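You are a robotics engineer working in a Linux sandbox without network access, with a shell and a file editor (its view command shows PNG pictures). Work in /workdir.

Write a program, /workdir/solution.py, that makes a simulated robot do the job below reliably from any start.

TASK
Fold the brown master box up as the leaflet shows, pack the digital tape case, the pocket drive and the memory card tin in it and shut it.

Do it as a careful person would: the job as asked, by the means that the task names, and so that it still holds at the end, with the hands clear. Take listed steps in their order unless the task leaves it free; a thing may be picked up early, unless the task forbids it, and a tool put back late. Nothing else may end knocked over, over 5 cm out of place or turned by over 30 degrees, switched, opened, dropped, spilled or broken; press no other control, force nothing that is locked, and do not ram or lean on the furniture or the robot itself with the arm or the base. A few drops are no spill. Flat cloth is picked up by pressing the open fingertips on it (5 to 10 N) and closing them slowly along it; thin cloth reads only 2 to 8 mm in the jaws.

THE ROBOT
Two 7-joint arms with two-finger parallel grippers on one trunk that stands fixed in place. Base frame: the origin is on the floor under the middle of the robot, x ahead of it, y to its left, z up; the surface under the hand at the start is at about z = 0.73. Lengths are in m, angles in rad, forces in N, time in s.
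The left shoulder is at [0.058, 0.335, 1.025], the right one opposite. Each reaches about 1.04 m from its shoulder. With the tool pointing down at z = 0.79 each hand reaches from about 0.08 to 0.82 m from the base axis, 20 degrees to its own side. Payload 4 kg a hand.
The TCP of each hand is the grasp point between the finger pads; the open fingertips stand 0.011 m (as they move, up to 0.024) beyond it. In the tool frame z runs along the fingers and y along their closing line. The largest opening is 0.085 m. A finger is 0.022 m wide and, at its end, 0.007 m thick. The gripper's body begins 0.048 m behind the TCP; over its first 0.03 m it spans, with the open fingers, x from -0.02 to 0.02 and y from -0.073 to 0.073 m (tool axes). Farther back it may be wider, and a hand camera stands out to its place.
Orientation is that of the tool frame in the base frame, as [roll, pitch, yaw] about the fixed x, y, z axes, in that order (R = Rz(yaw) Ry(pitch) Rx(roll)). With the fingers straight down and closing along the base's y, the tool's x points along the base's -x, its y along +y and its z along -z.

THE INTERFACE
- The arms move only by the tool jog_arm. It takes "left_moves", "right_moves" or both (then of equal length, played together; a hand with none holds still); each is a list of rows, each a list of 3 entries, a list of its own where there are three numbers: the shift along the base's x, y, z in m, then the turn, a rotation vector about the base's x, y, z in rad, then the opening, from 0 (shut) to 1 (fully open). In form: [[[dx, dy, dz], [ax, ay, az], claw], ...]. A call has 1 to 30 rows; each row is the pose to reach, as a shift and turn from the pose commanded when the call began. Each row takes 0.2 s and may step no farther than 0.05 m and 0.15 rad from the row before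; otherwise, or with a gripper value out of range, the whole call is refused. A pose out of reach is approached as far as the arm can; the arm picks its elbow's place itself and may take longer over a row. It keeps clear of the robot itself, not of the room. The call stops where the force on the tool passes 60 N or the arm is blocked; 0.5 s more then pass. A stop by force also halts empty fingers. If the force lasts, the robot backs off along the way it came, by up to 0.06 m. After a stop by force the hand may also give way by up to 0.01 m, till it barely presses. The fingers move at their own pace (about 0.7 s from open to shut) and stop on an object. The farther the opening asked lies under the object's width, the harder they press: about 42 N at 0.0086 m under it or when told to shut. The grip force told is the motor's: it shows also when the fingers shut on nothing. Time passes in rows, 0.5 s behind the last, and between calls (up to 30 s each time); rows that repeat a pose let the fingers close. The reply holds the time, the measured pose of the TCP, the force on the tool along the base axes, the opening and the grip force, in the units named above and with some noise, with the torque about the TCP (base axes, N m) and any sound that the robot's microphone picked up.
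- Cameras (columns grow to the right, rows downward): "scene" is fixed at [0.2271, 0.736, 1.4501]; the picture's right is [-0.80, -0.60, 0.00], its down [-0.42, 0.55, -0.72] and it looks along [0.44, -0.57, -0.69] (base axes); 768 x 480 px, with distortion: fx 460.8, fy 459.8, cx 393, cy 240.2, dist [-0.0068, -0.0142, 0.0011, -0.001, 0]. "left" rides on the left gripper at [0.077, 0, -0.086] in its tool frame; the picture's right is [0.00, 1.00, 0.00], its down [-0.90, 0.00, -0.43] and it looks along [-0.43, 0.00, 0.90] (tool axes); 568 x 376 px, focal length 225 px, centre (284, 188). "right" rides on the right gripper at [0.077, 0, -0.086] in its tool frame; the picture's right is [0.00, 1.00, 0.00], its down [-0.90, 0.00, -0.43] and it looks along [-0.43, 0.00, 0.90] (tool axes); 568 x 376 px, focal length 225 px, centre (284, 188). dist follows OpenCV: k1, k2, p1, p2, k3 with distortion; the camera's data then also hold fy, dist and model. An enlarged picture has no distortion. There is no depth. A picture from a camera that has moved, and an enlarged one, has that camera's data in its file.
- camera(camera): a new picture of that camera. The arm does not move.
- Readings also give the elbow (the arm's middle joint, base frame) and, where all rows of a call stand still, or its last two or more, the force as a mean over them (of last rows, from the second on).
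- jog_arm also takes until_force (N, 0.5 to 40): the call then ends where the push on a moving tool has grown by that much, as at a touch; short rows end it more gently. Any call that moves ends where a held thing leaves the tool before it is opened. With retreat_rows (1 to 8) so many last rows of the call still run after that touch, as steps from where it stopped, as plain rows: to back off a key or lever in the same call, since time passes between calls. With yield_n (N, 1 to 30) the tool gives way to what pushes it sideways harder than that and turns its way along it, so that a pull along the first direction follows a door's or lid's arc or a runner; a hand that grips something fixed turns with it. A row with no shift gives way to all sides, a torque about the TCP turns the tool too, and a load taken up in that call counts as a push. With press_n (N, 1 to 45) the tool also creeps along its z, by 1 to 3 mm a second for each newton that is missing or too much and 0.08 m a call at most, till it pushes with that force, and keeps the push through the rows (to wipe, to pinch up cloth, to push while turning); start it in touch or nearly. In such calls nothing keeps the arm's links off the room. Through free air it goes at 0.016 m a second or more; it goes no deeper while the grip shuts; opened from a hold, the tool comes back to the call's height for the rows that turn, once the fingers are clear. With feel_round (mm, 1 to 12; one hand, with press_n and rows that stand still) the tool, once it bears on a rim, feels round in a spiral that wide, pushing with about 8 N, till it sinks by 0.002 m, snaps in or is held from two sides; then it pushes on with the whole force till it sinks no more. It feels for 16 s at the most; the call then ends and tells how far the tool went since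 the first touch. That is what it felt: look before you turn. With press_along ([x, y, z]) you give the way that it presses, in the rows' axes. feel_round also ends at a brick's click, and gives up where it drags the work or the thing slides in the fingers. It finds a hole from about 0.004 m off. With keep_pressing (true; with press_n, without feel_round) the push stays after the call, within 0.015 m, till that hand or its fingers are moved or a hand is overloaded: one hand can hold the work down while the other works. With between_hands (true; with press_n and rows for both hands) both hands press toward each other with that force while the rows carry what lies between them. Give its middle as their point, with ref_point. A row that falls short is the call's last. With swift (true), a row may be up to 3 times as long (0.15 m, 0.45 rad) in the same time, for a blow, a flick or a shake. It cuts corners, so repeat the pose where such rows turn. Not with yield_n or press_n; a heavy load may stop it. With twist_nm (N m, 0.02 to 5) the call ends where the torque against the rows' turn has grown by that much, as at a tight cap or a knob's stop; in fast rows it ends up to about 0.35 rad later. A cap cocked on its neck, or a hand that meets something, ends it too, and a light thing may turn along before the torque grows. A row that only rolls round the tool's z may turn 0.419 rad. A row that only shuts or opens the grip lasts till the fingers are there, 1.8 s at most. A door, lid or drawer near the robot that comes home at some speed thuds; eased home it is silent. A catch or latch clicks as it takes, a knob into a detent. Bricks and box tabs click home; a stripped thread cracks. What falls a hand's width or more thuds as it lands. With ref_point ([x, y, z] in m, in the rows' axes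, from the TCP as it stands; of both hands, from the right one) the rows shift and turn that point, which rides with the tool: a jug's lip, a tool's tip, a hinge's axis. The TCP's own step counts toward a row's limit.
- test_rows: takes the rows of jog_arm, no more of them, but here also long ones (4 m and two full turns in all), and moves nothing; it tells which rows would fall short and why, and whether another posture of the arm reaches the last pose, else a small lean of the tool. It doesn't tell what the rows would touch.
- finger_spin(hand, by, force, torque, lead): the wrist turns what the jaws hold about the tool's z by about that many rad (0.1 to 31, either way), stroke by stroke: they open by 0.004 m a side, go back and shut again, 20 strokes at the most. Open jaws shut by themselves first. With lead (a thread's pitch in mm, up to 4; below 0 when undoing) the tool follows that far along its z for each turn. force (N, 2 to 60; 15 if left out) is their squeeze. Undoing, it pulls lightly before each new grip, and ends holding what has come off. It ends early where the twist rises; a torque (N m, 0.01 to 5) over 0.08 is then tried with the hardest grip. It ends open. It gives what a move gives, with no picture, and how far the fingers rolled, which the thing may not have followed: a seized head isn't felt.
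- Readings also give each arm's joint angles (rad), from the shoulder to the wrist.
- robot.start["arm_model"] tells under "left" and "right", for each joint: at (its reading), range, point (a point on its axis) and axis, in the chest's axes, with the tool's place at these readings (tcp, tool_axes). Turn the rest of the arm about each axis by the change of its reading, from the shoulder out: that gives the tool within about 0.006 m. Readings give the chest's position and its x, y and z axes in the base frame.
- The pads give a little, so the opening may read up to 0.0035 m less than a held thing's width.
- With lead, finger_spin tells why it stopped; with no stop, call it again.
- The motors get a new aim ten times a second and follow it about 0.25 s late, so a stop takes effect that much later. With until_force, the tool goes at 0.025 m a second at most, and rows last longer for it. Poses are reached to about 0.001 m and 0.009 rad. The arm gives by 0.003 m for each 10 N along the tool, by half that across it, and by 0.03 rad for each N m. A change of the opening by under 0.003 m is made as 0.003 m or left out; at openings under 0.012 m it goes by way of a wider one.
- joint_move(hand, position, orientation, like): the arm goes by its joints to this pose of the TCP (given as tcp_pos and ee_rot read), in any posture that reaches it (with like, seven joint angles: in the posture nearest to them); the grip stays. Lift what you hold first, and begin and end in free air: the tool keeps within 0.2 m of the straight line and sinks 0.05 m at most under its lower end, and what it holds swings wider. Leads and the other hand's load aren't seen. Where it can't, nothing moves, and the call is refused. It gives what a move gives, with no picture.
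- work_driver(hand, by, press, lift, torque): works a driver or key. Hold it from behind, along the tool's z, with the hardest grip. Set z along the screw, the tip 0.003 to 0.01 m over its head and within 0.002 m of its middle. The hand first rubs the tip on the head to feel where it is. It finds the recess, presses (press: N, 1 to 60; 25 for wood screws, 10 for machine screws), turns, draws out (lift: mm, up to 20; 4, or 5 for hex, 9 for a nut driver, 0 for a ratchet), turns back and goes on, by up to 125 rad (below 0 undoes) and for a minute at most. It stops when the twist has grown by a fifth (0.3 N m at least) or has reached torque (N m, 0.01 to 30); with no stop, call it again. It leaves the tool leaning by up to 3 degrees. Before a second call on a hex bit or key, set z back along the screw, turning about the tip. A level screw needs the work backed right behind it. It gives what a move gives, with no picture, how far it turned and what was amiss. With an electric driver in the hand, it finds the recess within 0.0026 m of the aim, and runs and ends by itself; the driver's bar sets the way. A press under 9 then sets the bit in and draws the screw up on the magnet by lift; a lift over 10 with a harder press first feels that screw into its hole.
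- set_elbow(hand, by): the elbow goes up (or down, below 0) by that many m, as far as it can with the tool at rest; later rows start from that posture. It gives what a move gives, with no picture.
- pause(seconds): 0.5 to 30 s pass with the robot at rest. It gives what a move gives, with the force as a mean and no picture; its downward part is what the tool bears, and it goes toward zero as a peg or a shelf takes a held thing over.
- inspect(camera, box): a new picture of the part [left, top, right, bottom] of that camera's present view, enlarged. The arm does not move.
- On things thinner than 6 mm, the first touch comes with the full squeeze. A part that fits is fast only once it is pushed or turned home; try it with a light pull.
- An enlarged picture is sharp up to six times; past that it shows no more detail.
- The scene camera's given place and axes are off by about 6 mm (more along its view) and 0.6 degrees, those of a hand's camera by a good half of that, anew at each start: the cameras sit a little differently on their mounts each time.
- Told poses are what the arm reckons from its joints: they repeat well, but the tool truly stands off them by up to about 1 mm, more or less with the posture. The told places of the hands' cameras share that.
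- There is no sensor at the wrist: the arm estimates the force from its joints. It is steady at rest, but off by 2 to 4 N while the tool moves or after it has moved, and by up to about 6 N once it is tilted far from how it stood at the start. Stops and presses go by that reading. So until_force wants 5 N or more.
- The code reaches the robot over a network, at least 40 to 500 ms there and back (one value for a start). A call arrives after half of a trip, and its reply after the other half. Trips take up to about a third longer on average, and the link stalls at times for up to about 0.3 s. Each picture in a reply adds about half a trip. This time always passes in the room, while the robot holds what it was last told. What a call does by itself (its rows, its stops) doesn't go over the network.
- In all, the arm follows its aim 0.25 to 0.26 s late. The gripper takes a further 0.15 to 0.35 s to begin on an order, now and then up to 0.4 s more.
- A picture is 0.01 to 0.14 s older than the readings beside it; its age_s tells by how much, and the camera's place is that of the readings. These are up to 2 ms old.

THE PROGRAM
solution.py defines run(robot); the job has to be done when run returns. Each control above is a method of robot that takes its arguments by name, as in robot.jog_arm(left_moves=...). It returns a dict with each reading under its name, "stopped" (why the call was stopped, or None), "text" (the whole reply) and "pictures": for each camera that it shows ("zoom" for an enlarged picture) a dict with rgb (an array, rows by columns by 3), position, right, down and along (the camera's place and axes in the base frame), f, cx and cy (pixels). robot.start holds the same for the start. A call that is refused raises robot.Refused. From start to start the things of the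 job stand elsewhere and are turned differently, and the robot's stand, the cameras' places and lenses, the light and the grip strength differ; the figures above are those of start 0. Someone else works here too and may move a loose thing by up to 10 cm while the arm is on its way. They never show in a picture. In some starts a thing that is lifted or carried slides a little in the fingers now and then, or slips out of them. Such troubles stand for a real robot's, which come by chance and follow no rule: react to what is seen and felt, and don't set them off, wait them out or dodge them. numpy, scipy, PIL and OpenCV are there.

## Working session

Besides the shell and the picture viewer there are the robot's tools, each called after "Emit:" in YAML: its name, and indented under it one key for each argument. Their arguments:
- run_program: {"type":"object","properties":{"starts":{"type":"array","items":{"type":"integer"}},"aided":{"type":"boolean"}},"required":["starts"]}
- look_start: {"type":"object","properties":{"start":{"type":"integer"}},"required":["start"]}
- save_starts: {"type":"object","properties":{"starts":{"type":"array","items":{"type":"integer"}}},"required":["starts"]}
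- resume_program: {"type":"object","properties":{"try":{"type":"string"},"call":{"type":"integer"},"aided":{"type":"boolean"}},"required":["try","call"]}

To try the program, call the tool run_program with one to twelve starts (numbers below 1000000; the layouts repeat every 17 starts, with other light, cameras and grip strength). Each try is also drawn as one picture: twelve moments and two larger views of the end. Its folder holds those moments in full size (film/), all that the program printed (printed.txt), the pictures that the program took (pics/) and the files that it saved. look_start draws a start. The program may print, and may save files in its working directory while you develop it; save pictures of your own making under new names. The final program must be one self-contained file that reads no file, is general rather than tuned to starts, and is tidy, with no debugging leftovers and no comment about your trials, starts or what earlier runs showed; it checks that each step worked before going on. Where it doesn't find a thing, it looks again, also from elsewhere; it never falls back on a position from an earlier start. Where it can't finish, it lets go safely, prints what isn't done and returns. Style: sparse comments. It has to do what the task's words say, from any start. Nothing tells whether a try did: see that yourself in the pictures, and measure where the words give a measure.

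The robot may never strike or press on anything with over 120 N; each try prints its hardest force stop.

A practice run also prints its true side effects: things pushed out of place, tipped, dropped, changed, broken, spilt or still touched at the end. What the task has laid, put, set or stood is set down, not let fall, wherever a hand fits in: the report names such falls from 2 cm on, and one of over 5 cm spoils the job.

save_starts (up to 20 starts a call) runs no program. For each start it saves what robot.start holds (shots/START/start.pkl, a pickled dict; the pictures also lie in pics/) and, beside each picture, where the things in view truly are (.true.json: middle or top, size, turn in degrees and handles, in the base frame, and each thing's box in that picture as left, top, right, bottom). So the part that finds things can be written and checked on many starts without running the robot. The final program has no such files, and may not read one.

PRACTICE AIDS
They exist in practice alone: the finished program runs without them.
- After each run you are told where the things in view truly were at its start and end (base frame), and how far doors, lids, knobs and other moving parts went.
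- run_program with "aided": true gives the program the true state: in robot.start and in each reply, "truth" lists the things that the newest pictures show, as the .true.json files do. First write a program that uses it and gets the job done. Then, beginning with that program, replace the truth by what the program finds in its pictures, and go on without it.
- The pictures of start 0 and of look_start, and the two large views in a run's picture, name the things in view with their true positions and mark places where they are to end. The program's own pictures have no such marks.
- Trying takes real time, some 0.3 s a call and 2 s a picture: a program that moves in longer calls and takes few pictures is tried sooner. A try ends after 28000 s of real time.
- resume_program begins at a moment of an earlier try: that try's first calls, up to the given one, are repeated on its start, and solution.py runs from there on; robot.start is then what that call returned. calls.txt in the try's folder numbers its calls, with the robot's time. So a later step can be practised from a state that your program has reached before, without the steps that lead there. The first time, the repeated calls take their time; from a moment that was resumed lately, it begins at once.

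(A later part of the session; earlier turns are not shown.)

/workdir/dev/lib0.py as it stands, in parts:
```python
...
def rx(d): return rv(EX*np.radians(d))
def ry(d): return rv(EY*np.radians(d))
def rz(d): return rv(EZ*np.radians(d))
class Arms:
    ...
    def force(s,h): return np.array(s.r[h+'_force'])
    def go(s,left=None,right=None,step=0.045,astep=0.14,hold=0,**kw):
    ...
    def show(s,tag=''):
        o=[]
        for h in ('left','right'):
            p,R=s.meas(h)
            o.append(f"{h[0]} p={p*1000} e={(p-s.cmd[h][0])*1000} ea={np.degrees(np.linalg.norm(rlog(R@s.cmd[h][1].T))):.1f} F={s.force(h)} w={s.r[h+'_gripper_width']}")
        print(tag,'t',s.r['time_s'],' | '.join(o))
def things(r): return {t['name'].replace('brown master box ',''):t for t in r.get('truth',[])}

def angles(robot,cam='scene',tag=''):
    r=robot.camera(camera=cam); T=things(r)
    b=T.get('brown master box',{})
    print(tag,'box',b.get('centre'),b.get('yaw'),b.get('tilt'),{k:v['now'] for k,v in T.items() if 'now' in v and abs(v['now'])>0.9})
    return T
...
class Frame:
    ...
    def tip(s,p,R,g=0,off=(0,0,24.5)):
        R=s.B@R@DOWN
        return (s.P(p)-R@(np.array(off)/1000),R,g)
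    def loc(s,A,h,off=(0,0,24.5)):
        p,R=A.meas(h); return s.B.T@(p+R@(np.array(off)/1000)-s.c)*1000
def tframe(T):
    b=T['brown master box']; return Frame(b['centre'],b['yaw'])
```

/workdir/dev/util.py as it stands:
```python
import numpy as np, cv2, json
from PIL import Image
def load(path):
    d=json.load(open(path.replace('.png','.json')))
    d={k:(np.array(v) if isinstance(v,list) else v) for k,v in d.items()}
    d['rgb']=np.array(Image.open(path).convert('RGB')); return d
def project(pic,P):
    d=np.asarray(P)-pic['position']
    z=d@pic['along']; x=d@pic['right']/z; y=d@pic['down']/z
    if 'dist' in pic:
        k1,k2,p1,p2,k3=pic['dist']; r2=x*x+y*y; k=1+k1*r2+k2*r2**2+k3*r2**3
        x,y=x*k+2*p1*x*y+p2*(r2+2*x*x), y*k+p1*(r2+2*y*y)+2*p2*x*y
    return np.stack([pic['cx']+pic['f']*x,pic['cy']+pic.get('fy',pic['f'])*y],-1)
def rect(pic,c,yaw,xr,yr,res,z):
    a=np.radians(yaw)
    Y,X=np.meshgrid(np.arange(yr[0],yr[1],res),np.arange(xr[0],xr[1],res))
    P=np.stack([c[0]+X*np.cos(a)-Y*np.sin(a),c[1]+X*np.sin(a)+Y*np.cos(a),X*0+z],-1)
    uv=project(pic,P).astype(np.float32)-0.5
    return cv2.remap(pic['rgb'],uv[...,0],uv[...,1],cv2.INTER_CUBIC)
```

Emit:
run_program:
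  starts: [1]

```text
start 1: the program ran to its end; ended at 136 s after 81 calls; force stops 0; side effects: none; picture: runs/011_start1/film.png
truly, at the start (base frame, m): brown master box middle [0.62, 0.192, 0.731], turned 1.0 degrees; digital tape case middle [0.686, -0.133, 0.747], turned -92.0 degrees; brown master box inside top [0.62, 0.193, 0.733], turned 1.0 degrees; pocket drive middle [0.598, -0.129, 0.747], turned -92.0 degrees; memory card tin middle [0.51, -0.125, 0.747], turned -92.0 degrees; brown master box left side middle [0.497, 0.189, 0.731], turned to 0.0 degrees (shut 90.0, open 0.0); brown master box left back ear middle [0.495, 0.302, 0.731], turned to 0.0 degrees (shut 90.0, open 0.0); brown master box left front ear middle [0.499, 0.077, 0.731], turned to -0.0 degrees (shut 90.0, open 0.0); brown master box back wall middle [0.618, 0.305, 0.731], turned to -0.0 degrees (shut 90.0, open 0.0); brown master box front wall middle [0.622, 0.078, 0.731], turned to -0.0 degrees (shut 90.0, open 0.0); masters board middle [0.598, -0.129, 0.734], turned -92.0 degrees; brown master box wall top middle [0.623, 0.049, 0.731], turned to -0.0 degrees (shut 90.0, open 0.0); brown master box left lid wing middle [0.504, 0.414, 0.731], turned to 0.0 degrees (shut 90.0, open 0.0); brown master box inner wall middle [0.623, 0.019, 0.731], turned to -0.0 degrees (shut 90.0, open 0.0); brown master box right side middle [0.743, 0.194, 0.731], turned to 0.0 degrees (shut 90.0, open 0.0); brown master box lid middle [0.616, 0.413, 0.731], turned to 0.0 degrees (shut 90.0, open 0.0)
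truly, at the end (base frame, m): brown master box middle [0.621, 0.189, 0.732], turned 1.0 degrees; digital tape case middle [0.686, -0.133, 0.747], turned -92.0 degrees; brown master box inside top [0.621, 0.191, 0.733], turned 1.0 degrees; pocket drive middle [0.598, -0.129, 0.747], turned -92.0 degrees; memory card tin middle [0.51, -0.125, 0.747], turned -92.0 degrees; brown master box back wall middle [0.619, 0.303, 0.732], turned to -0.0 degrees (shut 90.0, open 0.0); brown master box front wall middle [0.623, 0.076, 0.732], turned to 0.0 degrees (shut 90.0, open 0.0); brown master box left side middle [0.498, 0.187, 0.732], turned to 0.0 degrees (shut 90.0, open 0.0); brown master box right side middle [0.744, 0.192, 0.732], turned to 0.0 degrees (shut 90.0, open 0.0); brown master box wall top middle [0.624, 0.046, 0.732], turned to -0.0 degrees (shut 90.0, open 0.0); brown master box left back ear middle [0.496, 0.299, 0.732], turned to 0.0 degrees (shut 90.0, open 0.0); brown master box left front ear middle [0.5, 0.074, 0.732], turned to 0.0 degrees (shut 90.0, open 0.0); brown master box right back ear middle [0.742, 0.304, 0.732], turned to 0.0 degrees (shut 90.0, open 0.0); brown master box right front ear middle [0.746, 0.079, 0.732], turned to 0.0 degrees (shut 90.0, open 0.0); brown master box inner wall middle [0.624, 0.017, 0.732], turned to -0.0 degrees (shut 90.0, open 0.0); brown master box lid middle [0.617, 0.411, 0.731], turned to -0.0 degrees (shut 90.0, open 0.0)
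truly, parts that move: brown master box left side turns from 90 (shut) to 0 (open) degrees: 0 at the start, 0 to 0 on the way, 0 at the end; brown master box left back ear turns from 90 (shut) to 0 (open) degrees: 0 at the start, 0 to 0 on the way, 0 at the end; brown master box left front ear turns from 90 (shut) to 0 (open) degrees: -0 at the start, -0 to -0 on the way, 0 at the end; brown master box back wall turns from 90 (shut) to 0 (open) degrees: -0 at the start, -0 to -0 on the way, -0 at the end; brown master box front wall turns from 90 (shut) to 0 (open) degrees: -0 at the start, -0 to -0 on the way, 0 at the end; brown master box wall top turns from 90 (shut) to 0 (open) degrees: -0 at the start, -0 to -0 on the way, -0 at the end; brown master box left lid wing turns from 90 (shut) to 0 (open) degrees: 0 at the start, 0 to 0 on the way, 0 at the end; brown master box inner wall turns from 90 (shut) to 0 (open) degrees: -0 at the start, -0 to -0 on the way, -0 at the end
open x 0 n [-0.002, -0.0006, 1.0] h 11.00 pt 0.00 [1.1 0.8 3.6] 0.0852
open x 10 n [0.005, 0.1698, 0.9855] h 18.20 pt 0.14 [ 0.8 -0.2  2.3] 0.0852
open x 20 n [0.002, 0.3425, 0.9395] h 26.10 pt 1.21 [ 0.2 -0.4  2.7] 0.0852
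open x 30 n [-0.002, 0.5, 0.866] h 31.00 pt 0.22 [2.9 0.6 3.3] 0.0855
open x 45 n [-0.002, 0.7101, 0.7041] h 42.00 pt 4.08 [1.3 1.  3.5] 0.0852
open x 55 n [0.004, 0.8172, 0.5763] h 46.20 pt 5.13 [3.1 0.7 5.4] 0.0852
shut x 0 n [0.002, 0.0036, 1.0] h 23.80 pt -0.70 [0.8 0.1 2.9] 0.0
shut x 10 n [-0.002, 0.1737, 0.9848] h 24.10 pt -0.03 [ 1.2 -0.4  3.4] 0.0
shut x 20 n [0.0, 0.3388, 0.9409] h 23.60 pt 0.55 [1.7 0.2 3.1] 0.0
shut x 35 n [-0.002, 0.575, 0.8182] h 22.00 pt 1.96 [1.9 0.5 4.4] 0.0
shut x 50 n [-0.001, 0.766, 0.6428] h 19.60 pt 3.85 [3.3 0.9 4. ] 0.0
shut y 10 n [-0.1751, 0.0055, 0.9845] h 25.20 pt 1.08 [ 1.2 -0.2  2.6] 0.0
shut y 20 n [-0.3382, 0.0015, 0.9411] h 26.00 pt 2.94 [ 1.  -0.3  2.4] 0.0
shut y 35 n [-0.5778, -0.0054, 0.8162] h 25.90 pt 5.90 [2.5 0.9 4.6] 0.0
shut y 50 n [-0.7624, 0.0003, 0.6471] h 23.80 pt 7.95 [1.9 0.8 4.3] 0.0
g 0.1 n [-0.006, -0.0006, 1.0] h 24.20 pt -0.30 [1.6 0.6 2.4] 0.0085
g 0.2 n [0.003, 0.0004, 1.0] h 23.90 pt -0.60 [0.4 0.3 2.6] 0.0172
g 0.35 n [-0.002, 0.0004, 1.0] h 23.50 pt -1.00 [-0.2 -0.1  3.3] 0.0293
g 0.5 n [-0.002, 0.0004, 1.0] h 22.10 pt -2.40 [ 0.6 -1.2  2.3] 0.0424
g 0.75 n [0.003, 0.0016, 1.0] h 17.70 pt -6.80 [1.4 0.5 2.5] 0.0644
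```

```bash
cd /workdir; cat > dev/e3.py <<'E'
def run(robot):
    A=Arms(robot); F=tframe(things(robot.start))
    Rp=ry(-8)@rz(90); O=(0,42.5,11)
    Rh=rx(25)
    A.go(left=[F.tip([-175,50,120],Rp,1,O)],right=[F.tip([0,-50,150],Rh)],hold=2)
    A.go(left=[F.tip([-160,50,10],Rp,1,O)],right=[F.tip([0,-50,10],Rh)],hold=2); A.show()
    A.go(right=[(None,None,0)],hold=5,press_n=25,press_along=[0,0,-1],keep_pressing=True); print(F.loc(A,'right')); A.show()
    A.go(left=[F.tip([-160,50,-5],Rp,1,O)],until_force=5); q=F.loc(A,'left',O); print(q); A.show()
    z0=q[2]+0.3
    F=tframe(angles(robot,'left'))
    for x in (-152,-149,-147,-145,-143):
        A.go(left=[F.tip([x,50,z0],Rp,1,O)],hold=2); print(x,F.loc(A,'left',O),A.force('left'),A.force('right'))
    L=52.5
    def arc(a): return F.tip([-143+L-L*np.cos(np.radians(a)),50,z0+L*np.sin(np.radians(a))],Rp,1,O)
    a0=0
    for a1 in (2,4,6,10,20,30):
        A.go(left=[arc(a) for a in np.linspace(a0,a1,4)[1:]],hold=2); print(a1,F.loc(A,'left',O),A.force('left'),A.force('right')); angles(robot,'left',a1); a0=a1
    A.go(left=[F.tip([-165,50,25],Rp,1,O)],hold=2); A.show(); angles(robot,'left','rel')
    robot.pause(seconds=10); angles(robot,'left','rel')
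E
cat dev/lib0.py dev/e3.py > solution.py
```

```text
(no output)
```

Emit:
run_program:
  starts: [1]
  aided: true

```text
start 1: the program ran to its end; ended at 41 s after 26 calls; force stops 0; side effects: masterbox is still touched; picture: runs/012_start1/film.png
truly, at the start (base frame, m): brown master box middle [0.62, 0.192, 0.731], turned 1.0 degrees; digital tape case middle [0.686, -0.133, 0.747], turned -92.0 degrees; brown master box inside top [0.62, 0.193, 0.733], turned 1.0 degrees; pocket drive middle [0.598, -0.129, 0.747], turned -92.0 degrees; memory card tin middle [0.51, -0.125, 0.747], turned -92.0 degrees; brown master box left side middle [0.497, 0.189, 0.731], turned to 0.0 degrees (shut 90.0, open 0.0); brown master box left back ear middle [0.495, 0.302, 0.731], turned to 0.0 degrees (shut 90.0, open 0.0); brown master box left front ear middle [0.499, 0.077, 0.731], turned to -0.0 degrees (shut 90.0, open 0.0); brown master box back wall middle [0.618, 0.305, 0.731], turned to -0.0 degrees (shut 90.0, open 0.0); brown master box front wall middle [0.622, 0.078, 0.731], turned to -0.0 degrees (shut 90.0, open 0.0); masters board middle [0.598, -0.129, 0.734], turned -92.0 degrees; brown master box wall top middle [0.623, 0.049, 0.731], turned to -0.0 degrees (shut 90.0, open 0.0); brown master box left lid wing middle [0.504, 0.414, 0.731], turned to 0.0 degrees (shut 90.0, open 0.0); brown master box inner wall middle [0.623, 0.019, 0.731], turned to -0.0 degrees (shut 90.0, open 0.0); brown master box right side middle [0.743, 0.194, 0.731], turned to 0.0 degrees (shut 90.0, open 0.0); brown master box lid middle [0.616, 0.413, 0.731], turned to 0.0 degrees (shut 90.0, open 0.0)
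truly, at the end (base frame, m): brown master box middle [0.624, 0.194, 0.731], turned 1.0 degrees; digital tape case middle [0.686, -0.133, 0.747], turned -92.0 degrees; brown master box inside top [0.624, 0.196, 0.733], turned 1.0 degrees; pocket drive middle [0.598, -0.129, 0.747], turned -92.0 degrees; memory card tin middle [0.51, -0.125, 0.747], turned -92.0 degrees; brown master box front wall middle [0.626, 0.081, 0.732], turned to 0.0 degrees (shut 90.0, open 0.0); brown master box left side middle [0.501, 0.193, 0.732], turned to 0.7 degrees (shut 90.0, open 0.0); brown master box left back ear middle [0.5, 0.305, 0.732], turned to 0.0 degrees (shut 90.0, open 0.0); brown master box wall top middle [0.626, 0.051, 0.732], turned to -0.0 degrees (shut 90.0, open 0.0); brown master box inner wall middle [0.627, 0.022, 0.732], turned to -0.0 degrees (shut 90.0, open 0.0); brown master box left front ear middle [0.503, 0.08, 0.732], turned to 0.0 degrees (shut 90.0, open 0.0); brown master box right front ear middle [0.749, 0.083, 0.732], turned to 0.0 degrees (shut 90.0, open 0.0); brown master box right side middle [0.748, 0.196, 0.732], turned to 0.0 degrees (shut 90.0, open 0.0); brown master box back wall middle [0.623, 0.307, 0.731], turned to 0.0 degrees (shut 90.0, open 0.0); brown master box left lid wing middle [0.509, 0.417, 0.732], turned to 0.0 degrees (shut 90.0, open 0.0); brown master box right back ear middle [0.746, 0.308, 0.732], turned to 0.0 degrees (shut 90.0, open 0.0)
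truly, parts that move: brown master box left side turns from 90 (shut) to 0 (open) degrees: 0 at the start, 0 to 3.9 on the way, 0.7 at the end; brown master box left back ear turns from 90 (shut) to 0 (open) degrees: 0 at the start, 0 to 0 on the way, 0 at the end; brown master box left front ear turns from 90 (shut) to 0 (open) degrees: -0 at the start, -0 to -0 on the way, 0 at the end; brown master box back wall turns from 90 (shut) to 0 (open) degrees: -0 at the start, -0 to -0 on the way, 0 at the end; brown master box front wall turns from 90 (shut) to 0 (open) degrees: -0 at the start, -0 to -0 on the way, 0 at the end; brown master box wall top turns from 90 (shut) to 0 (open) degrees: -0 at the start, -0 to -0 on the way, -0 at the end; brown master box left lid wing turns from 90 (shut) to 0 (open) degrees: 0 at the start, 0 to 0 on the way, 0 at the end; brown master box inner wall turns from 90 (shut) to 0 (open) degrees: -0 at the start, -0 to -0 on the way, -0 at the end
 t 5.4 l p=[499.8 240.  756.6] e=[ 0.1  0.1 -0.2] ea=0.2 F=[ 0.9 -0.7  2.1] w=0.0852 | r p=[621.5 131.6 761.8] e=[ 0.4 -0.1 -0.4] ea=0.1 F=[-1.4 -1.4 -1.9] w=0.0
[  1.6 -49.    2.6]
 t 7.3 l p=[499.3 239.9 757.1] e=[-0.4 -0.   0.3] ea=0.2 F=[ 0.8 -0.7  2.1] w=0.0852 | r p=[622.5 132.4 754.7] e=[ 1.4  0.7 -7.5] ea=0.8 F=[-8.2 -8.3 24. ] w=0.0
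[-159.9   50.4    0.2]
 t 8.9 l p=[499.8 240.4 746.9] e=[0. 0. 0.] ea=0.0 F=[0.9 0.5 1.8] w=0.0852 | r p=[622.5 132.4 754.7] e=[ 1.4  0.7 -7.5] ea=0.8 F=[-8.3 -8.6 24.4] w=0.0
 box [0.621, 0.193, 0.731] 1.0 0 {}
-152 [-152.1   49.7    0.4] [ 0.8 -0.5  1.5] [-8.2 -8.6 23.9]
-149 [-149.6   49.4    0.4] [-1.5  0.4  3.5] [-8.  -8.4 24. ]
-147 [-148.7   49.     0.5] [-2.1  0.4  3.3] [-8.  -8.2 23.7]
-145 [-147.8   49.5    0.5] [-2.8  0.6  3.1] [-7.1 -7.3 23.3]
-143 [-146.3   50.4    0.6] [-4.8  0.4  2.9] [-6.2 -7.4 24.4]
2 [-146.2   50.5    0.7] [-3.4  1.   0.8] [-6.1 -7.3 24.3]
2 box [0.624, 0.194, 0.731] 1.0 0 {}
4 [-145.9   50.4    2.8] [-2.3  1.3 -1. ] [-5.7 -7.1 24.3]
4 box [0.624, 0.194, 0.731] 1.0 0 {'left side': 2.4}
6 [-146.    50.4    4.1] [-3.1  2.  -1.6] [-5.8 -7.2 24.3]
6 box [0.624, 0.194, 0.731] 1.0 0 {'left side': 3.9}
10 [-142.    49.1    9.3] [1.4 0.5 1.1] [-5.4 -7.  24.2]
10 box [0.624, 0.194, 0.731] 1.0 0 {}
20 [-139.8   49.2   18.2] [0.8 0.8 0.2] [-5.1 -6.9 24.1]
20 box [0.624, 0.194, 0.731] 1.0 0 {}
30 [-135.7   48.9   26.3] [1.2 0.1 1.4] [-5.3 -6.2 24. ]
30 box [0.624, 0.194, 0.731] 1.0 0 {}
 t 29.4 l p=[495.3 239.7 771.4] e=[-0.4 -1.1 -0.4] ea=0.4 F=[1.9 0.7 0.1] w=0.0852 | r p=[625.2 133.4 754.8] e=[ 4.1  1.7 -7.4] ea=1.2 F=[-5.1 -6.3 23.9] w=0.0
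rel box [0.624, 0.194, 0.731] 1.0 0 {}
rel box [0.624, 0.194, 0.731] 1.0 0 {}
```

```bash
cd /workdir; cat > dev/e3.py <<'E'
def run(robot):
    A=Arms(robot); F=tframe(things(robot.start))
    Rp=ry(-8)@rz(90); O=(0,42.5,11)
    Rh=rx(25)
    A.go(left=[F.tip([-175,50,120],Rp,1,O)],right=[F.tip([20,-50,150],Rh)],hold=2)
    A.go(left=[F.tip([-160,50,10],Rp,1,O)],right=[F.tip([20,-50,10],Rh)],hold=2); A.show()
    d=np.array([-0.4,-0.25,-1]); d/=np.linalg.norm(d)
    A.go(right=[(None,None,0)],hold=6,press_n=30,press_along=d.tolist(),keep_pressing=True); print(F.loc(A,'right')); A.show()
    A.go(left=[F.tip([-160,50,-5],Rp,1,O)],until_force=5); q=F.loc(A,'left',O); print(q); A.show()
    z0=q[2]+0.2
    F=tframe(angles(robot,'left'))
    for x in (-152,-145,-141,-138):
        A.go(left=[F.tip([x,50,z0],Rp,1,O)],hold=2); print(x,F.loc(A,'left',O),A.force('left'),A.force('right'))
    L=52.5
    def arc(a): return F.tip([-138+L-L*np.cos(np.radians(a)),50,z0+L*np.sin(np.radians(a))],Rp,1,O)
    a0=0
    for a1 in (5,10,20,30,45):
        A.go(left=[arc(a) for a in np.linspace(a0,a1,4)[1:]],hold=2); print(a1,F.loc(A,'left',O),A.force('left'),A.force('right')); angles(robot,'left',a1); a0=a1
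    A.go(left=[F.tip([-165,50,10],Rp,1,O)],hold=2); A.show(); angles(robot,'left','rel')
    robot.pause(seconds=10); angles(robot,'left','rel')
E
cat dev/lib0.py dev/e3.py > solution.py
```

```text
(no output)
```

Emit:
run_program:
  starts: [1]
  aided: true

```text
start 1: the program ran to its end; ended at 38 s after 23 calls; force stops 0; side effects: masterbox is still touched; picture: runs/013_start1/film.png
truly, at the start (base frame, m): brown master box middle [0.62, 0.192, 0.731], turned 1.0 degrees; digital tape case middle [0.686, -0.133, 0.747], turned -92.0 degrees; brown master box inside top [0.62, 0.193, 0.733], turned 1.0 degrees; pocket drive middle [0.598, -0.129, 0.747], turned -92.0 degrees; memory card tin middle [0.51, -0.125, 0.747], turned -92.0 degrees; brown master box left side middle [0.497, 0.189, 0.731], turned to 0.0 degrees (shut 90.0, open 0.0); brown master box left back ear middle [0.495, 0.302, 0.731], turned to 0.0 degrees (shut 90.0, open 0.0); brown master box left front ear middle [0.499, 0.077, 0.731], turned to -0.0 degrees (shut 90.0, open 0.0); brown master box back wall middle [0.618, 0.305, 0.731], turned to -0.0 degrees (shut 90.0, open 0.0); brown master box front wall middle [0.622, 0.078, 0.731], turned to -0.0 degrees (shut 90.0, open 0.0); masters board middle [0.598, -0.129, 0.734], turned -92.0 degrees; brown master box wall top middle [0.623, 0.049, 0.731], turned to -0.0 degrees (shut 90.0, open 0.0); brown master box left lid wing middle [0.504, 0.414, 0.731], turned to 0.0 degrees (shut 90.0, open 0.0); brown master box inner wall middle [0.623, 0.019, 0.731], turned to -0.0 degrees (shut 90.0, open 0.0); brown master box right side middle [0.743, 0.194, 0.731], turned to 0.0 degrees (shut 90.0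, open 0.0); brown master box lid middle [0.616, 0.413, 0.731], turned to 0.0 degrees (shut 90.0, open 0.0)
truly, at the end (base frame, m): brown master box middle [0.622, 0.19, 0.731], turned 0.0 degrees; digital tape case middle [0.686, -0.133, 0.747], turned -92.0 degrees; brown master box inside top [0.622, 0.192, 0.733], turned 0.0 degrees; pocket drive middle [0.598, -0.129, 0.747], turned -92.0 degrees; memory card tin middle [0.51, -0.125, 0.747], turned -92.0 degrees; brown master box left side middle [0.501, 0.191, 0.74], turned to 19.7 degrees (shut 90.0, open 0.0); brown master box front wall middle [0.622, 0.077, 0.732], turned to 0.0 degrees (shut 90.0, open 0.0); brown master box left back ear middle [0.502, 0.304, 0.74], turned to 0.0 degrees (shut 90.0, open 0.0); brown master box wall top middle [0.621, 0.047, 0.732], turned to -0.0 degrees (shut 90.0, open 0.0); brown master box inner wall middle [0.621, 0.018, 0.732], turned to -0.0 degrees (shut 90.0, open 0.0); brown master box right front ear middle [0.745, 0.077, 0.732], turned to 0.0 degrees (shut 90.0, open 0.0); brown master box right side middle [0.745, 0.19, 0.732], turned to 0.0 degrees (shut 90.0, open 0.0); brown master box back wall middle [0.623, 0.304, 0.731], turned to 0.0 degrees (shut 90.0, open 0.0); brown master box left front ear middle [0.5, 0.079, 0.74], turned to 0.0 degrees (shut 90.0, open 0.0); brown master box left lid wing middle [0.511, 0.416, 0.732], turned to 0.0 degrees (shut 90.0, open 0.0); brown master box right back ear middle [0.746, 0.302, 0.732], turned to 0.0 degrees (shut 90.0, open 0.0)
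truly, parts that move: brown master box left side turns from 90 (shut) to 0 (open) degrees: 0 at the start, 0 to 45.1 on the way, 19.7 at the end; brown master box left back ear turns from 90 (shut) to 0 (open) degrees: 0 at the start, 0 to 0 on the way, 0 at the end; brown master box left front ear turns from 90 (shut) to 0 (open) degrees: -0 at the start, -0 to -0 on the way, 0 at the end; brown master box back wall turns from 90 (shut) to 0 (open) degrees: -0 at the start, -0 to -0 on the way, 0 at the end; brown master box front wall turns from 90 (shut) to 0 (open) degrees: -0 at the start, -0 to -0 on the way, 0 at the end; brown master box wall top turns from 90 (shut) to 0 (open) degrees: -0 at the start, -0 to -0 on the way, -0 at the end; brown master box left lid wing turns from 90 (shut) to 0 (open) degrees: 0 at the start, 0 to 0 on the way, 0 at the end; brown master box inner wall turns from 90 (shut) to 0 (open) degrees: -0 at the start, -0 to -0 on the way, -0 at the end
 t 5.4 l p=[499.8 240.4 756.8] e=[ 0.1  0.5 -0. ] ea=0.2 F=[1.1 0.  2.4] w=0.0852 | r p=[640.9 132.  761.8] e=[-0.2 -0.  -0.4] ea=0.3 F=[-1.4 -1.3 -1.8] w=0.0
[ 17.5 -51.6   2.9]
 t 7.5 l p=[499.4 240.4 757. ] e=[-0.3  0.5  0.2] ea=0.2 F=[1.  0.  2.3] w=0.0852 | r p=[637.8 129.7 754.8] e=[-3.3 -2.3 -7.4] ea=2.4 F=[ 4.5  3.  25.4] w=0.0
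[-160.2   50.6    0.3]
 t 9.1 l p=[499.5 240.4 747.1] e=[0. 0. 0.] ea=0.0 F=[ 0.2 -0.9  2.4] w=0.0852 | r p=[637.7 129.5 754.7] e=[-3.4 -2.5 -7.5] ea=2.8 F=[ 4.8  3.5 28.6] w=0.0
 box [0.62, 0.192, 0.731] 1.0 0 {}
-152 [-152.4   49.3    0.7] [ 0.3 -0.2  1.5] [ 4.6  3.2 28.7]
-145 [-149.    48.9    0.4] [-6.4 -0.9  4.6] [ 4.7  3.4 28.3]
-141 [-148.1   49.2    0.3] [-10.2  -2.1   4.9] [ 4.6  3.1 28.5]
-138 [-146.5   50.3    0.4] [-12.7  -0.4   4.7] [ 4.4  2.1 29.5]
5 [-145.6   51.     2.6] [-10.1   0.8  -0.2] [ 4.6  1.6 29.6]
5 box [0.622, 0.191, 0.731] 0.0 0 {'left side': 2.3}
10 [-145.    50.9    7.5] [-9.1  0.7 -1.6] [ 4.8  1.5 29.6]
10 box [0.622, 0.191, 0.731] 0.0 0 {'left side': 7.8}
20 [-143.    50.9   15.5] [-9.6  0.9 -0.4] [ 4.7  1.5 29.8]
20 box [0.622, 0.191, 0.731] 0.0 0 {'left side': 16.4}
30 [-138.9   51.1   24.7] [-10.9   0.7   2. ] [ 4.9  1.4 29.5]
30 box [0.622, 0.191, 0.731] 0.0 0 {'left side': 27.2}
45 [-129.1   50.8   37.8] [-9.9  1.1  5.6] [ 4.8  1.5 29.5]
45 box [0.622, 0.191, 0.731] 0.0 0 {'left side': 45.1}
 t 26.5 l p=[495.  239.8 756.4] e=[ 0.3 -0.  -0.4] ea=0.3 F=[ 0.9 -0.3  2.1] w=0.0852 | r p=[638.6 128.3 754.8] e=[-2.5 -3.7 -7.4] ea=2.8 F=[ 4.6  1.1 29.8] w=0.0
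rel box [0.622, 0.191, 0.731] 0.0 0 {'left side': 19.7}
rel box [0.622, 0.19, 0.731] 0.0 0 {'left side': 19.7}
```

```bash
cd /workdir; tail -4 runs/013_start1/calls.txt; cat > dev/e5.py <<'E'
def run(robot):
    A=Arms(robot); F=tframe(angles(robot,'left'))
    O=(-11,0,24.2); Rp=np.eye(3)
    A.go(left=[F.tip([-175,50,70],ry(-8)@rz(90),1,(0,42.5,11)),F.tip([-165,50,70],Rp,0,O)],hold=3)
    def pt(a):
        r=np.radians(a)
        if a<=90: return F.tip([-96.5-52.5*np.cos(r)-1.5*np.sin(r),50,max(3,1.5+52.5*np.sin(r)-10)],Rp,0,O)
        return F.tip([-96.5-44*np.cos(r)-1.5*np.sin(r),50,1.5+44*np.sin(r)-1.5*np.cos(r)],Rp,0,O)
    A.go(left=[F.tip([-155,50,10],Rp,0,O)]); a0=20
    for a1,back in ((70,30),(90,45),(105,55),(120,70),(120,70),(135,80),(150,90)):
        A.go(left=[pt(a) for a in np.arange(a0,a1+1,5)],hold=3); print(a1,A.force('left')); angles(robot,'left',a1)
        A.go(left=[pt(a) for a in np.arange(a1,back-1,-5)],hold=2); print('   ',A.force('left')); angles(robot,'left','   rel'); a0=back
E
cat dev/lib0.py dev/e5.py > solution.py
```

```text
20 26.5 s jog_arm
21 26.7 s camera
22 37.5 s pause
23 37.8 s camera
```

Emit:
resume_program:
  try: "013_start1"
  call: 22
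  aided: true

```text
start 1: the program ran to its end; ended at 99 s after 31 calls; force stops 0; side effects: masterbox is still touched; masterbox left side is still touched; picture: runs/014_start1/film.png
truly, at the start (base frame, m): brown master box middle [0.62, 0.192, 0.731], turned 1.0 degrees; digital tape case middle [0.686, -0.133, 0.747], turned -92.0 degrees; brown master box inside top [0.62, 0.193, 0.733], turned 1.0 degrees; pocket drive middle [0.598, -0.129, 0.747], turned -92.0 degrees; memory card tin middle [0.51, -0.125, 0.747], turned -92.0 degrees; brown master box left side middle [0.497, 0.189, 0.731], turned to 0.0 degrees (shut 90.0, open 0.0); brown master box left back ear middle [0.495, 0.302, 0.731], turned to 0.0 degrees (shut 90.0, open 0.0); brown master box left front ear middle [0.499, 0.077, 0.731], turned to -0.0 degrees (shut 90.0, open 0.0); brown master box back wall middle [0.618, 0.305, 0.731], turned to -0.0 degrees (shut 90.0, open 0.0); brown master box front wall middle [0.622, 0.078, 0.731], turned to -0.0 degrees (shut 90.0, open 0.0); masters board middle [0.598, -0.129, 0.734], turned -92.0 degrees; brown master box wall top middle [0.623, 0.049, 0.731], turned to -0.0 degrees (shut 90.0, open 0.0); brown master box left lid wing middle [0.504, 0.414, 0.731], turned to 0.0 degrees (shut 90.0, open 0.0); brown master box inner wall middle [0.623, 0.019, 0.731], turned to -0.0 degrees (shut 90.0, open 0.0); brown master box right side middle [0.743, 0.194, 0.731], turned to 0.0 degrees (shut 90.0, open 0.0); brown master box lid middle [0.616, 0.413, 0.731], turned to 0.0 degrees (shut 90.0, open 0.0)
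truly, at the end (base frame, m): brown master box middle [0.622, 0.19, 0.731], turned -1.0 degrees; digital tape case middle [0.686, -0.133, 0.747], turned -92.0 degrees; brown master box inside top [0.622, 0.192, 0.733], turned -1.0 degrees; pocket drive middle [0.598, -0.129, 0.747], turned -92.0 degrees; memory card tin middle [0.51, -0.125, 0.747], turned -92.0 degrees; brown master box front wall middle [0.621, 0.077, 0.732], turned to 0.0 degrees (shut 90.0, open 0.0); brown master box left side middle [0.526, 0.191, 0.758], turned to 90.3 degrees (shut 90.0, open 0.0); brown master box left back ear middle [0.523, 0.303, 0.758], turned to -7.8 degrees (shut 90.0, open 0.0); brown master box wall top middle [0.621, 0.047, 0.732], turned to -0.0 degrees (shut 90.0, open 0.0); brown master box inner wall middle [0.62, 0.018, 0.732], turned to -0.0 degrees (shut 90.0, open 0.0); brown master box right front ear middle [0.744, 0.076, 0.732], turned to 0.0 degrees (shut 90.0, open 0.0); brown master box right side middle [0.745, 0.189, 0.732], turned to 0.0 degrees (shut 90.0, open 0.0); brown master box left front ear middle [0.521, 0.079, 0.758], turned to -7.8 degrees (shut 90.0, open 0.0); brown master box back wall middle [0.623, 0.303, 0.731], turned to 0.0 degrees (shut 90.0, open 0.0); brown master box left lid wing middle [0.511, 0.416, 0.732], turned to 0.0 degrees (shut 90.0, open 0.0); brown master box right back ear middle [0.746, 0.302, 0.732], turned to 0.0 degrees (shut 90.0, open 0.0)
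truly, parts that move: brown master box left side turns from 90 (shut) to 0 (open) degrees: 0 at the start, 0 to 144.7 on the way, 90.3 at the end; brown master box left back ear turns from 90 (shut) to 0 (open) degrees: 0 at the start, -22.4 to 0 on the way, -7.8 at the end; brown master box left front ear turns from 90 (shut) to 0 (open) degrees: -0 at the start, -22.4 to -0 on the way, -7.8 at the end; brown master box back wall turns from 90 (shut) to 0 (open) degrees: -0 at the start, -0 to -0 on the way, 0 at the end; brown master box front wall turns from 90 (shut) to 0 (open) degrees: -0 at the start, -0 to -0 on the way, 0 at the end; brown master box wall top turns from 90 (shut) to 0 (open) degrees: -0 at the start, -0 to -0 on the way, -0 at the end; brown master box left lid wing turns from 90 (shut) to 0 (open) degrees: 0 at the start, 0 to 0 on the way, 0 at the end; brown master box inner wall turns from 90 (shut) to 0 (open) degrees: -0 at the start, -0 to -0 on the way, -0 at the end
 box [0.622, 0.19, 0.731] 0.0 0 {'left side': 19.7}
70 [-3.9  0.5  2.6]
70 box [0.622, 0.19, 0.731] 0.0 0 {'left side': 68.1}
    [ 0.6 -0.5  2.2]
   rel box [0.622, 0.19, 0.731] 0.0 0 {'left side': 34.1}
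90 [-3.2  0.4  2. ]
90 box [0.622, 0.19, 0.731] 0.0 0 {'left side': 89.5}
    [ 1.9 -0.1  1.5]
   rel box [0.622, 0.19, 0.731] 0.0 0 {'left side': 46.3}
105 [-3.1  0.6  0.3]
105 box [0.622, 0.19, 0.731] 0.0 0 {'left side': 103.1}
    [ 1.9 -0.6  1.5]
   rel box [0.622, 0.19, 0.731] 0.0 0 {'left side': 55.8}
120 [-3.4 -0.2  2.2]
120 box [0.622, 0.19, 0.731] 0.0 0 {'left side': 118.1}
    [ 2.4 -0.4  1.1]
   rel box [0.622, 0.19, 0.731] 0.0 0 {'left side': 70.7}
120 [-3.2  0.5  2.5]
120 box [0.622, 0.19, 0.731] 0.0 0 {'left side': 119.1}
    [ 2.3 -0.3  2. ]
   rel box [0.622, 0.19, 0.731] 0.0 0 {'left side': 70.4}
135 [-2.7 -0.5  4.2]
135 box [0.622, 0.19, 0.731] 0.0 0 {'left side': 133.8}
    [0.7 0.4 0.4]
   rel box [0.622, 0.19, 0.731] -1.0 0 {'left side': 80.2}
150 [-7.1  0.   9.1]
150 box [0.622, 0.19, 0.731] -1.0 0 {'left side': 144.7, 'left back ear': -22.4, 'left front ear': -22.4}
    [ 1.7 -0.2  0.3]
   rel box [0.622, 0.19, 0.731] -1.0 0 {'left side': 90.3, 'left back ear': -7.8, 'left front ear': -7.8}
```

```bash
cd /workdir; cat > dev/e5.py <<'E'
def run(robot):
    A=Arms(robot); F=tframe(angles(robot,'left'))
    O=(-11,0,24.2); Rp=np.eye(3)
    A.go(left=[F.tip([-175,50,70],ry(-8)@rz(90),1,(0,42.5,11)),F.tip([-165,50,70],Rp,0,O)],hold=3)
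    def pt(a):
        r=np.radians(a)
        if a<=90: return F.tip([-96.5-52.5*np.cos(r)-1.5*np.sin(r),50,max(3,1.5+52.5*np.sin(r)-10)],Rp,0,O)
        return F.tip([-96.5-44*np.cos(r)-1.5*np.sin(r),50,1.5+44*np.sin(r)-1.5*np.cos(r)],Rp,0,O)
    A.go(left=[F.tip([-155,50,10],Rp,0,O)]); a0=20
    for a1,back,h in ((90,25,1),(90,25,25),(120,40,1),(135,45,1),(135,45,25),(142,50,1),(152,50,1),(165,50,1)):
        A.go(left=[pt(a) for a in np.arange(a1,a0,-10)[::-1]],hold=h); print(a1,A.force('left')); angles(robot,'left',a1)
        A.go(left=[pt(a) for a in np.arange(back,a1,10)[::-1]],hold=2); angles(robot,'left','   rel'); a0=back
    robot.pause(seconds=30); angles(robot,'left','   rel')
E
cat dev/lib0.py dev/e5.py > solution.py
```

```text
(no output)
```

Emit:
resume_program:
  try: "013_start1"
  call: 22
  aided: true

```text
start 1: the program ran to its end; ended at 137 s after 39 calls; force stops 0; side effects: masterbox is still touched; picture: runs/015_start1/film.png
truly, at the start (base frame, m): brown master box middle [0.62, 0.192, 0.731], turned 1.0 degrees; digital tape case middle [0.686, -0.133, 0.747], turned -92.0 degrees; brown master box inside top [0.62, 0.193, 0.733], turned 1.0 degrees; pocket drive middle [0.598, -0.129, 0.747], turned -92.0 degrees; memory card tin middle [0.51, -0.125, 0.747], turned -92.0 degrees; brown master box left side middle [0.497, 0.189, 0.731], turned to 0.0 degrees (shut 90.0, open 0.0); brown master box left back ear middle [0.495, 0.302, 0.731], turned to 0.0 degrees (shut 90.0, open 0.0); brown master box left front ear middle [0.499, 0.077, 0.731], turned to -0.0 degrees (shut 90.0, open 0.0); brown master box back wall middle [0.618, 0.305, 0.731], turned to -0.0 degrees (shut 90.0, open 0.0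); brown master box front wall middle [0.622, 0.078, 0.731], turned to -0.0 degrees (shut 90.0, open 0.0); masters board middle [0.598, -0.129, 0.734], turned -92.0 degrees; brown master box wall top middle [0.623, 0.049, 0.731], turned to -0.0 degrees (shut 90.0, open 0.0); brown master box left lid wing middle [0.504, 0.414, 0.731], turned to 0.0 degrees (shut 90.0, open 0.0); brown master box inner wall middle [0.623, 0.019, 0.731], turned to -0.0 degrees (shut 90.0, open 0.0); brown master box right side middle [0.743, 0.194, 0.731], turned to 0.0 degrees (shut 90.0, open 0.0); brown master box lid middle [0.616, 0.413, 0.731], turned to 0.0 degrees (shut 90.0, open 0.0)
truly, at the end (base frame, m): brown master box middle [0.622, 0.19, 0.731], turned -1.0 degrees; digital tape case middle [0.686, -0.133, 0.747], turned -92.0 degrees; brown master box inside top [0.622, 0.192, 0.733], turned -1.0 degrees; pocket drive middle [0.598, -0.129, 0.747], turned -92.0 degrees; memory card tin middle [0.51, -0.125, 0.747], turned -92.0 degrees; brown master box front wall middle [0.62, 0.077, 0.732], turned to 0.0 degrees (shut 90.0, open 0.0); brown master box left side middle [0.524, 0.191, 0.758], turned to 87.7 degrees (shut 90.0, open 0.0); brown master box left back ear middle [0.51, 0.299, 0.757], turned to -31.9 degrees (shut 90.0, open 0.0); brown master box wall top middle [0.62, 0.047, 0.732], turned to -0.0 degrees (shut 90.0, open 0.0); brown master box inner wall middle [0.62, 0.018, 0.732], turned to -0.0 degrees (shut 90.0, open 0.0); brown master box right front ear middle [0.743, 0.076, 0.732], turned to 0.0 degrees (shut 90.0, open 0.0); brown master box right side middle [0.745, 0.189, 0.732], turned to 0.0 degrees (shut 90.0, open 0.0); brown master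 box left front ear middle [0.507, 0.083, 0.757], turned to -31.9 degrees (shut 90.0, open 0.0); brown master box back wall middle [0.623, 0.303, 0.731], turned to 0.0 degrees (shut 90.0, open 0.0); brown master box left lid wing middle [0.511, 0.416, 0.732], turned to 0.0 degrees (shut 90.0, open 0.0); brown master box right back ear middle [0.746, 0.301, 0.732], turned to 0.0 degrees (shut 90.0, open 0.0)
truly, parts that move: brown master box left side turns from 90 (shut) to 0 (open) degrees: 0 at the start, 0 to 154.9 on the way, 87.7 at the end; brown master box left back ear turns from 90 (shut) to 0 (open) degrees: 0 at the start, -54.9 to 0 on the way, -31.9 at the end; brown master box left front ear turns from 90 (shut) to 0 (open) degrees: -0 at the start, -54.9 to -0 on the way, -31.9 at the end; brown master box back wall turns from 90 (shut) to 0 (open) degrees: -0 at the start, -0 to -0 on the way, 0 at the end; brown master box front wall turns from 90 (shut) to 0 (open) degrees: -0 at the start, -0 to -0 on the way, 0 at the end; brown master box wall top turns from 90 (shut) to 0 (open) degrees: -0 at the start, -0 to -0 on the way, -0 at the end; brown master box left lid wing turns from 90 (shut) to 0 (open) degrees: 0 at the start, 0 to 0 on the way, 0 at the end; brown master box inner wall turns from 90 (shut) to 0 (open) degrees: -0 at the start, -0 to -0 on the way, -0 at the end
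 box [0.622, 0.19, 0.731] 0.0 0 {'left side': 19.7}
90 [-3.5  0.   1.8]
90 box [0.622, 0.19, 0.731] 0.0 0 {'left side': 88.5}
   rel box [0.622, 0.19, 0.731] 0.0 0 {'left side': 44.4}
90 [-3.1  0.3  2.1]
90 box [0.622, 0.19, 0.731] 0.0 0 {'left side': 89.2}
   rel box [0.622, 0.19, 0.731] 0.0 0 {'left side': 50.9}
120 [-4.   0.   1.5]
120 box [0.622, 0.19, 0.731] 0.0 0 {'left side': 118.4}
   rel box [0.622, 0.19, 0.731] 0.0 0 {'left side': 60.5}
135 [-4.7 -1.3  3.2]
135 box [0.622, 0.19, 0.731] 0.0 0 {'left side': 133.1}
   rel box [0.622, 0.19, 0.731] 0.0 0 {'left side': 69.1}
135 [-1.7  0.2  3.7]
135 box [0.622, 0.19, 0.731] 0.0 0 {'left side': 134.0}
   rel box [0.622, 0.19, 0.731] 0.0 0 {'left side': 78.5}
142 [-6.4 -1.   6.2]
142 box [0.622, 0.19, 0.731] 0.0 0 {'left side': 139.1, 'left back ear': -8.5, 'left front ear': -8.5}
   rel box [0.622, 0.19, 0.731] -1.0 0 {'left side': 80.4}
152 [-8.8  1.4 11.5]
152 box [0.622, 0.19, 0.731] -1.0 0 {'left side': 145.4, 'left back ear': -23.6, 'left front ear': -23.6}
   rel box [0.622, 0.19, 0.731] -1.0 0 {'left side': 83.4, 'left back ear': -8.9, 'left front ear': -8.9}
165 [-12.5   2.3  17.6]
165 box [0.622, 0.19, 0.731] -1.0 0 {'left back ear': -54.9, 'left side': 154.9, 'left front ear': -54.9}
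   rel box [0.622, 0.19, 0.731] -1.0 0 {'left side': 87.7, 'left back ear': -31.9, 'left front ear': -31.9}
   rel box [0.622, 0.19, 0.731] -1.0 0 {'left side': 87.7, 'left back ear': -31.9, 'left front ear': -31.9}
```

```bash
cd /workdir; python3 - <<'E'
s=open('dev/e5.py').read()
s=s[:s.index("    for a1,back,h")]
s+='''    for a1,back,h in ((90,25,5),(90,25,30),(135,45,0.5),(135,45,3),(135,45,6),(135,45,15),(135,45,30),(135,45,60)):
        A.go(left=[pt(a) for a in np.arange(a1,a0,-10)[::-1]])
        for k in range(int(np.ceil(h/30))): A.r=robot.pause(seconds=min(h,30))
        print(a1,h,A.force('left')); angles(robot,'left',a1)
        A.go(left=[pt(a) for a in np.arange(back,a1,10)[::-1]],hold=2); angles(robot,'left','   rel'); a0=back
    robot.pause(seconds=30); angles(robot,'left','   rel')
'''
open('dev/e5.py','w').write(s)
E
cat dev/lib0.py dev/e5.py > solution.py
```

```text
(no output)
```

Emit:
resume_program:
  try: "013_start1"
  call: 22
  aided: true

```text
start 1: the program ran to its end; ended at 279 s after 46 calls; force stops 0; side effects: masterbox is still touched; picture: runs/016_start1/film.png
truly, at the start (base frame, m): brown master box middle [0.62, 0.192, 0.731], turned 1.0 degrees; digital tape case middle [0.686, -0.133, 0.747], turned -92.0 degrees; brown master box inside top [0.62, 0.193, 0.733], turned 1.0 degrees; pocket drive middle [0.598, -0.129, 0.747], turned -92.0 degrees; memory card tin middle [0.51, -0.125, 0.747], turned -92.0 degrees; brown master box left side middle [0.497, 0.189, 0.731], turned to 0.0 degrees (shut 90.0, open 0.0); brown master box left back ear middle [0.495, 0.302, 0.731], turned to 0.0 degrees (shut 90.0, open 0.0); brown master box left front ear middle [0.499, 0.077, 0.731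], turned to -0.0 degrees (shut 90.0, open 0.0); brown master box back wall middle [0.618, 0.305, 0.731], turned to -0.0 degrees (shut 90.0, open 0.0); brown master box front wall middle [0.622, 0.078, 0.731], turned to -0.0 degrees (shut 90.0, open 0.0); masters board middle [0.598, -0.129, 0.734], turned -92.0 degrees; brown master box wall top middle [0.623, 0.049, 0.731], turned to -0.0 degrees (shut 90.0, open 0.0); brown master box left lid wing middle [0.504, 0.414, 0.731], turned to 0.0 degrees (shut 90.0, open 0.0); brown master box inner wall middle [0.623, 0.019, 0.731], turned to -0.0 degrees (shut 90.0, open 0.0); brown master box right side middle [0.743, 0.194, 0.731], turned to 0.0 degrees (shut 90.0, open 0.0); brown master box lid middle [0.616, 0.413, 0.731], turned to 0.0 degrees (shut 90.0, open 0.0)
truly, at the end (base frame, m): brown master box middle [0.621, 0.19, 0.731], turned -1.0 degrees; digital tape case middle [0.686, -0.133, 0.747], turned -92.0 degrees; brown master box inside top [0.622, 0.192, 0.733], turned -1.0 degrees; pocket drive middle [0.598, -0.129, 0.747], turned -92.0 degrees; memory card tin middle [0.51, -0.125, 0.747], turned -92.0 degrees; brown master box front wall middle [0.62, 0.077, 0.732], turned to 0.0 degrees (shut 90.0, open 0.0); brown master box left side middle [0.521, 0.192, 0.758], turned to 80.5 degrees (shut 90.0, open 0.0); brown master box left back ear middle [0.522, 0.304, 0.758], turned to -1.3 degrees (shut 90.0, open 0.0); brown master box wall top middle [0.619, 0.047, 0.732], turned to -0.0 degrees (shut 90.0, open 0.0); brown master box inner wall middle [0.619, 0.017, 0.732], turned to -0.0 degrees (shut 90.0, open 0.0); brown master box right front ear middle [0.743, 0.075, 0.732], turned to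 0.0 degrees (shut 90.0, open 0.0); brown master box right side middle [0.745, 0.188, 0.732], turned to 0.0 degrees (shut 90.0, open 0.0); brown master box left front ear middle [0.518, 0.079, 0.758], turned to -1.3 degrees (shut 90.0, open 0.0); brown master box back wall middle [0.623, 0.303, 0.731], turned to 0.0 degrees (shut 90.0, open 0.0); brown master box left lid wing middle [0.513, 0.417, 0.732], turned to 0.0 degrees (shut 90.0, open 0.0); brown master box right back ear middle [0.746, 0.3, 0.732], turned to 0.0 degrees (shut 90.0, open 0.0)
truly, parts that move: brown master box left side turns from 90 (shut) to 0 (open) degrees: 0 at the start, 0 to 135.3 on the way, 80.5 at the end; brown master box left back ear turns from 90 (shut) to 0 (open) degrees: 0 at the start, -1.9 to 0 on the way, -1.3 at the end; brown master box left front ear turns from 90 (shut) to 0 (open) degrees: -0 at the start, -1.9 to -0 on the way, -1.3 at the end; brown master box back wall turns from 90 (shut) to 0 (open) degrees: -0 at the start, -0 to -0 on the way, 0 at the end; brown master box front wall turns from 90 (shut) to 0 (open) degrees: -0 at the start, -0 to -0 on the way, 0 at the end; brown master box wall top turns from 90 (shut) to 0 (open) degrees: -0 at the start, -0 to -0 on the way, -0 at the end; brown master box left lid wing turns from 90 (shut) to 0 (open) degrees: 0 at the start, 0 to 0 on the way, 0 at the end; brown master box inner wall turns from 90 (shut) to 0 (open) degrees: -0 at the start, -0 to -0 on the way, -0 at the end
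 box [0.622, 0.19, 0.731] 0.0 0 {'left side': 19.7}
90 5 [-2.8  0.3  1.5]
90 box [0.622, 0.19, 0.731] 0.0 0 {'left side': 88.9}
   rel box [0.622, 0.19, 0.731] 0.0 0 {'left side': 50.3}
90 30 [-2.3  0.2  1.4]
90 box [0.622, 0.19, 0.731] -1.0 0 {'left side': 89.6}
   rel box [0.622, 0.19, 0.731] -1.0 0 {'left side': 51.9}
135 0.5 [-2.6  0.7  2.6]
135 box [0.622, 0.19, 0.731] -1.0 0 {'left side': 134.4}
   rel box [0.622, 0.19, 0.731] -1.0 0 {'left side': 72.8}
135 3 [-3.8 -0.1  3.5]
135 box [0.622, 0.19, 0.731] -1.0 0 {'left side': 134.7}
   rel box [0.622, 0.19, 0.731] -1.0 0 {'left side': 78.6}
135 6 [-2.8 -0.4  4.2]
135 box [0.622, 0.19, 0.731] -1.0 0 {'left side': 135.1, 'left back ear': -1.5, 'left front ear': -1.5}
   rel box [0.622, 0.19, 0.731] -1.0 0 {'left side': 80.2, 'left back ear': -1.4, 'left front ear': -1.4}
135 15 [-3.3  0.3  3.9]
135 box [0.622, 0.19, 0.731] -1.0 0 {'left side': 135.3, 'left back ear': -1.9, 'left front ear': -1.9}
   rel box [0.622, 0.19, 0.731] -1.0 0 {'left side': 80.5, 'left back ear': -1.3, 'left front ear': -1.3}
135 30 [-2.2 -0.9  2.9]
135 box [0.622, 0.19, 0.731] -1.0 0 {'left side': 134.9, 'left back ear': -1.3, 'left front ear': -1.3}
   rel box [0.622, 0.19, 0.731] -1.0 0 {'left side': 80.5, 'left back ear': -1.3, 'left front ear': -1.3}
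135 60 [-2.3  0.5  3.3]
135 box [0.622, 0.19, 0.731] -1.0 0 {'left side': 134.5, 'left back ear': -1.3, 'left front ear': -1.3}
   rel box [0.622, 0.19, 0.731] -1.0 0 {'left side': 80.5, 'left back ear': -1.3, 'left front ear': -1.3}
   rel box [0.621, 0.19, 0.731] -1.0 0 {'left side': 80.5, 'left back ear': -1.3, 'left front ear': -1.3}
```

```bash
cd /workdir
python3 -c "
import sys; sys.path.insert(0,'dev')
from util import *
m=Image.new('RGB',(6*320,3*400))
for i in range(17):
    acc=None
    for cam in ('scene',):
        p=load(f'shots/{i}/pics/000_{cam}.png')
        r=rect(p,[0,0],0,[0.25,1.05],[-0.35,0.75],0.0025*1.1,0.73)
    r=np.ascontiguousarray(r.transpose(1,0,2)[::-1])
    r=(255*(r/255.)**0.7).astype(np.uint8)
    s=1/0.00275
    for sy in (0.335,-0.335): cv2.circle(r,(int((0.058-0.25)*s),int((0.75-sy)*s)),int(0.72*s),(255,0,0) if sy>0 else (0,255,255),1)
    for x in (0.4,0.6,0.8): 
        for y in (-0.2,0,0.2,0.4): cv2.circle(r,(int((x-0.25)*s),int((0.75-y)*s)),2,(255,255,255),-1)
    cv2.putText(r,str(i),(5,20),0,0.7,(255,255,0),2)
    m.paste(Image.fromarray(r),((i%6)*320,(i//6)*400))
m.save('v/r.png')
"
```

```text
(no output)
```

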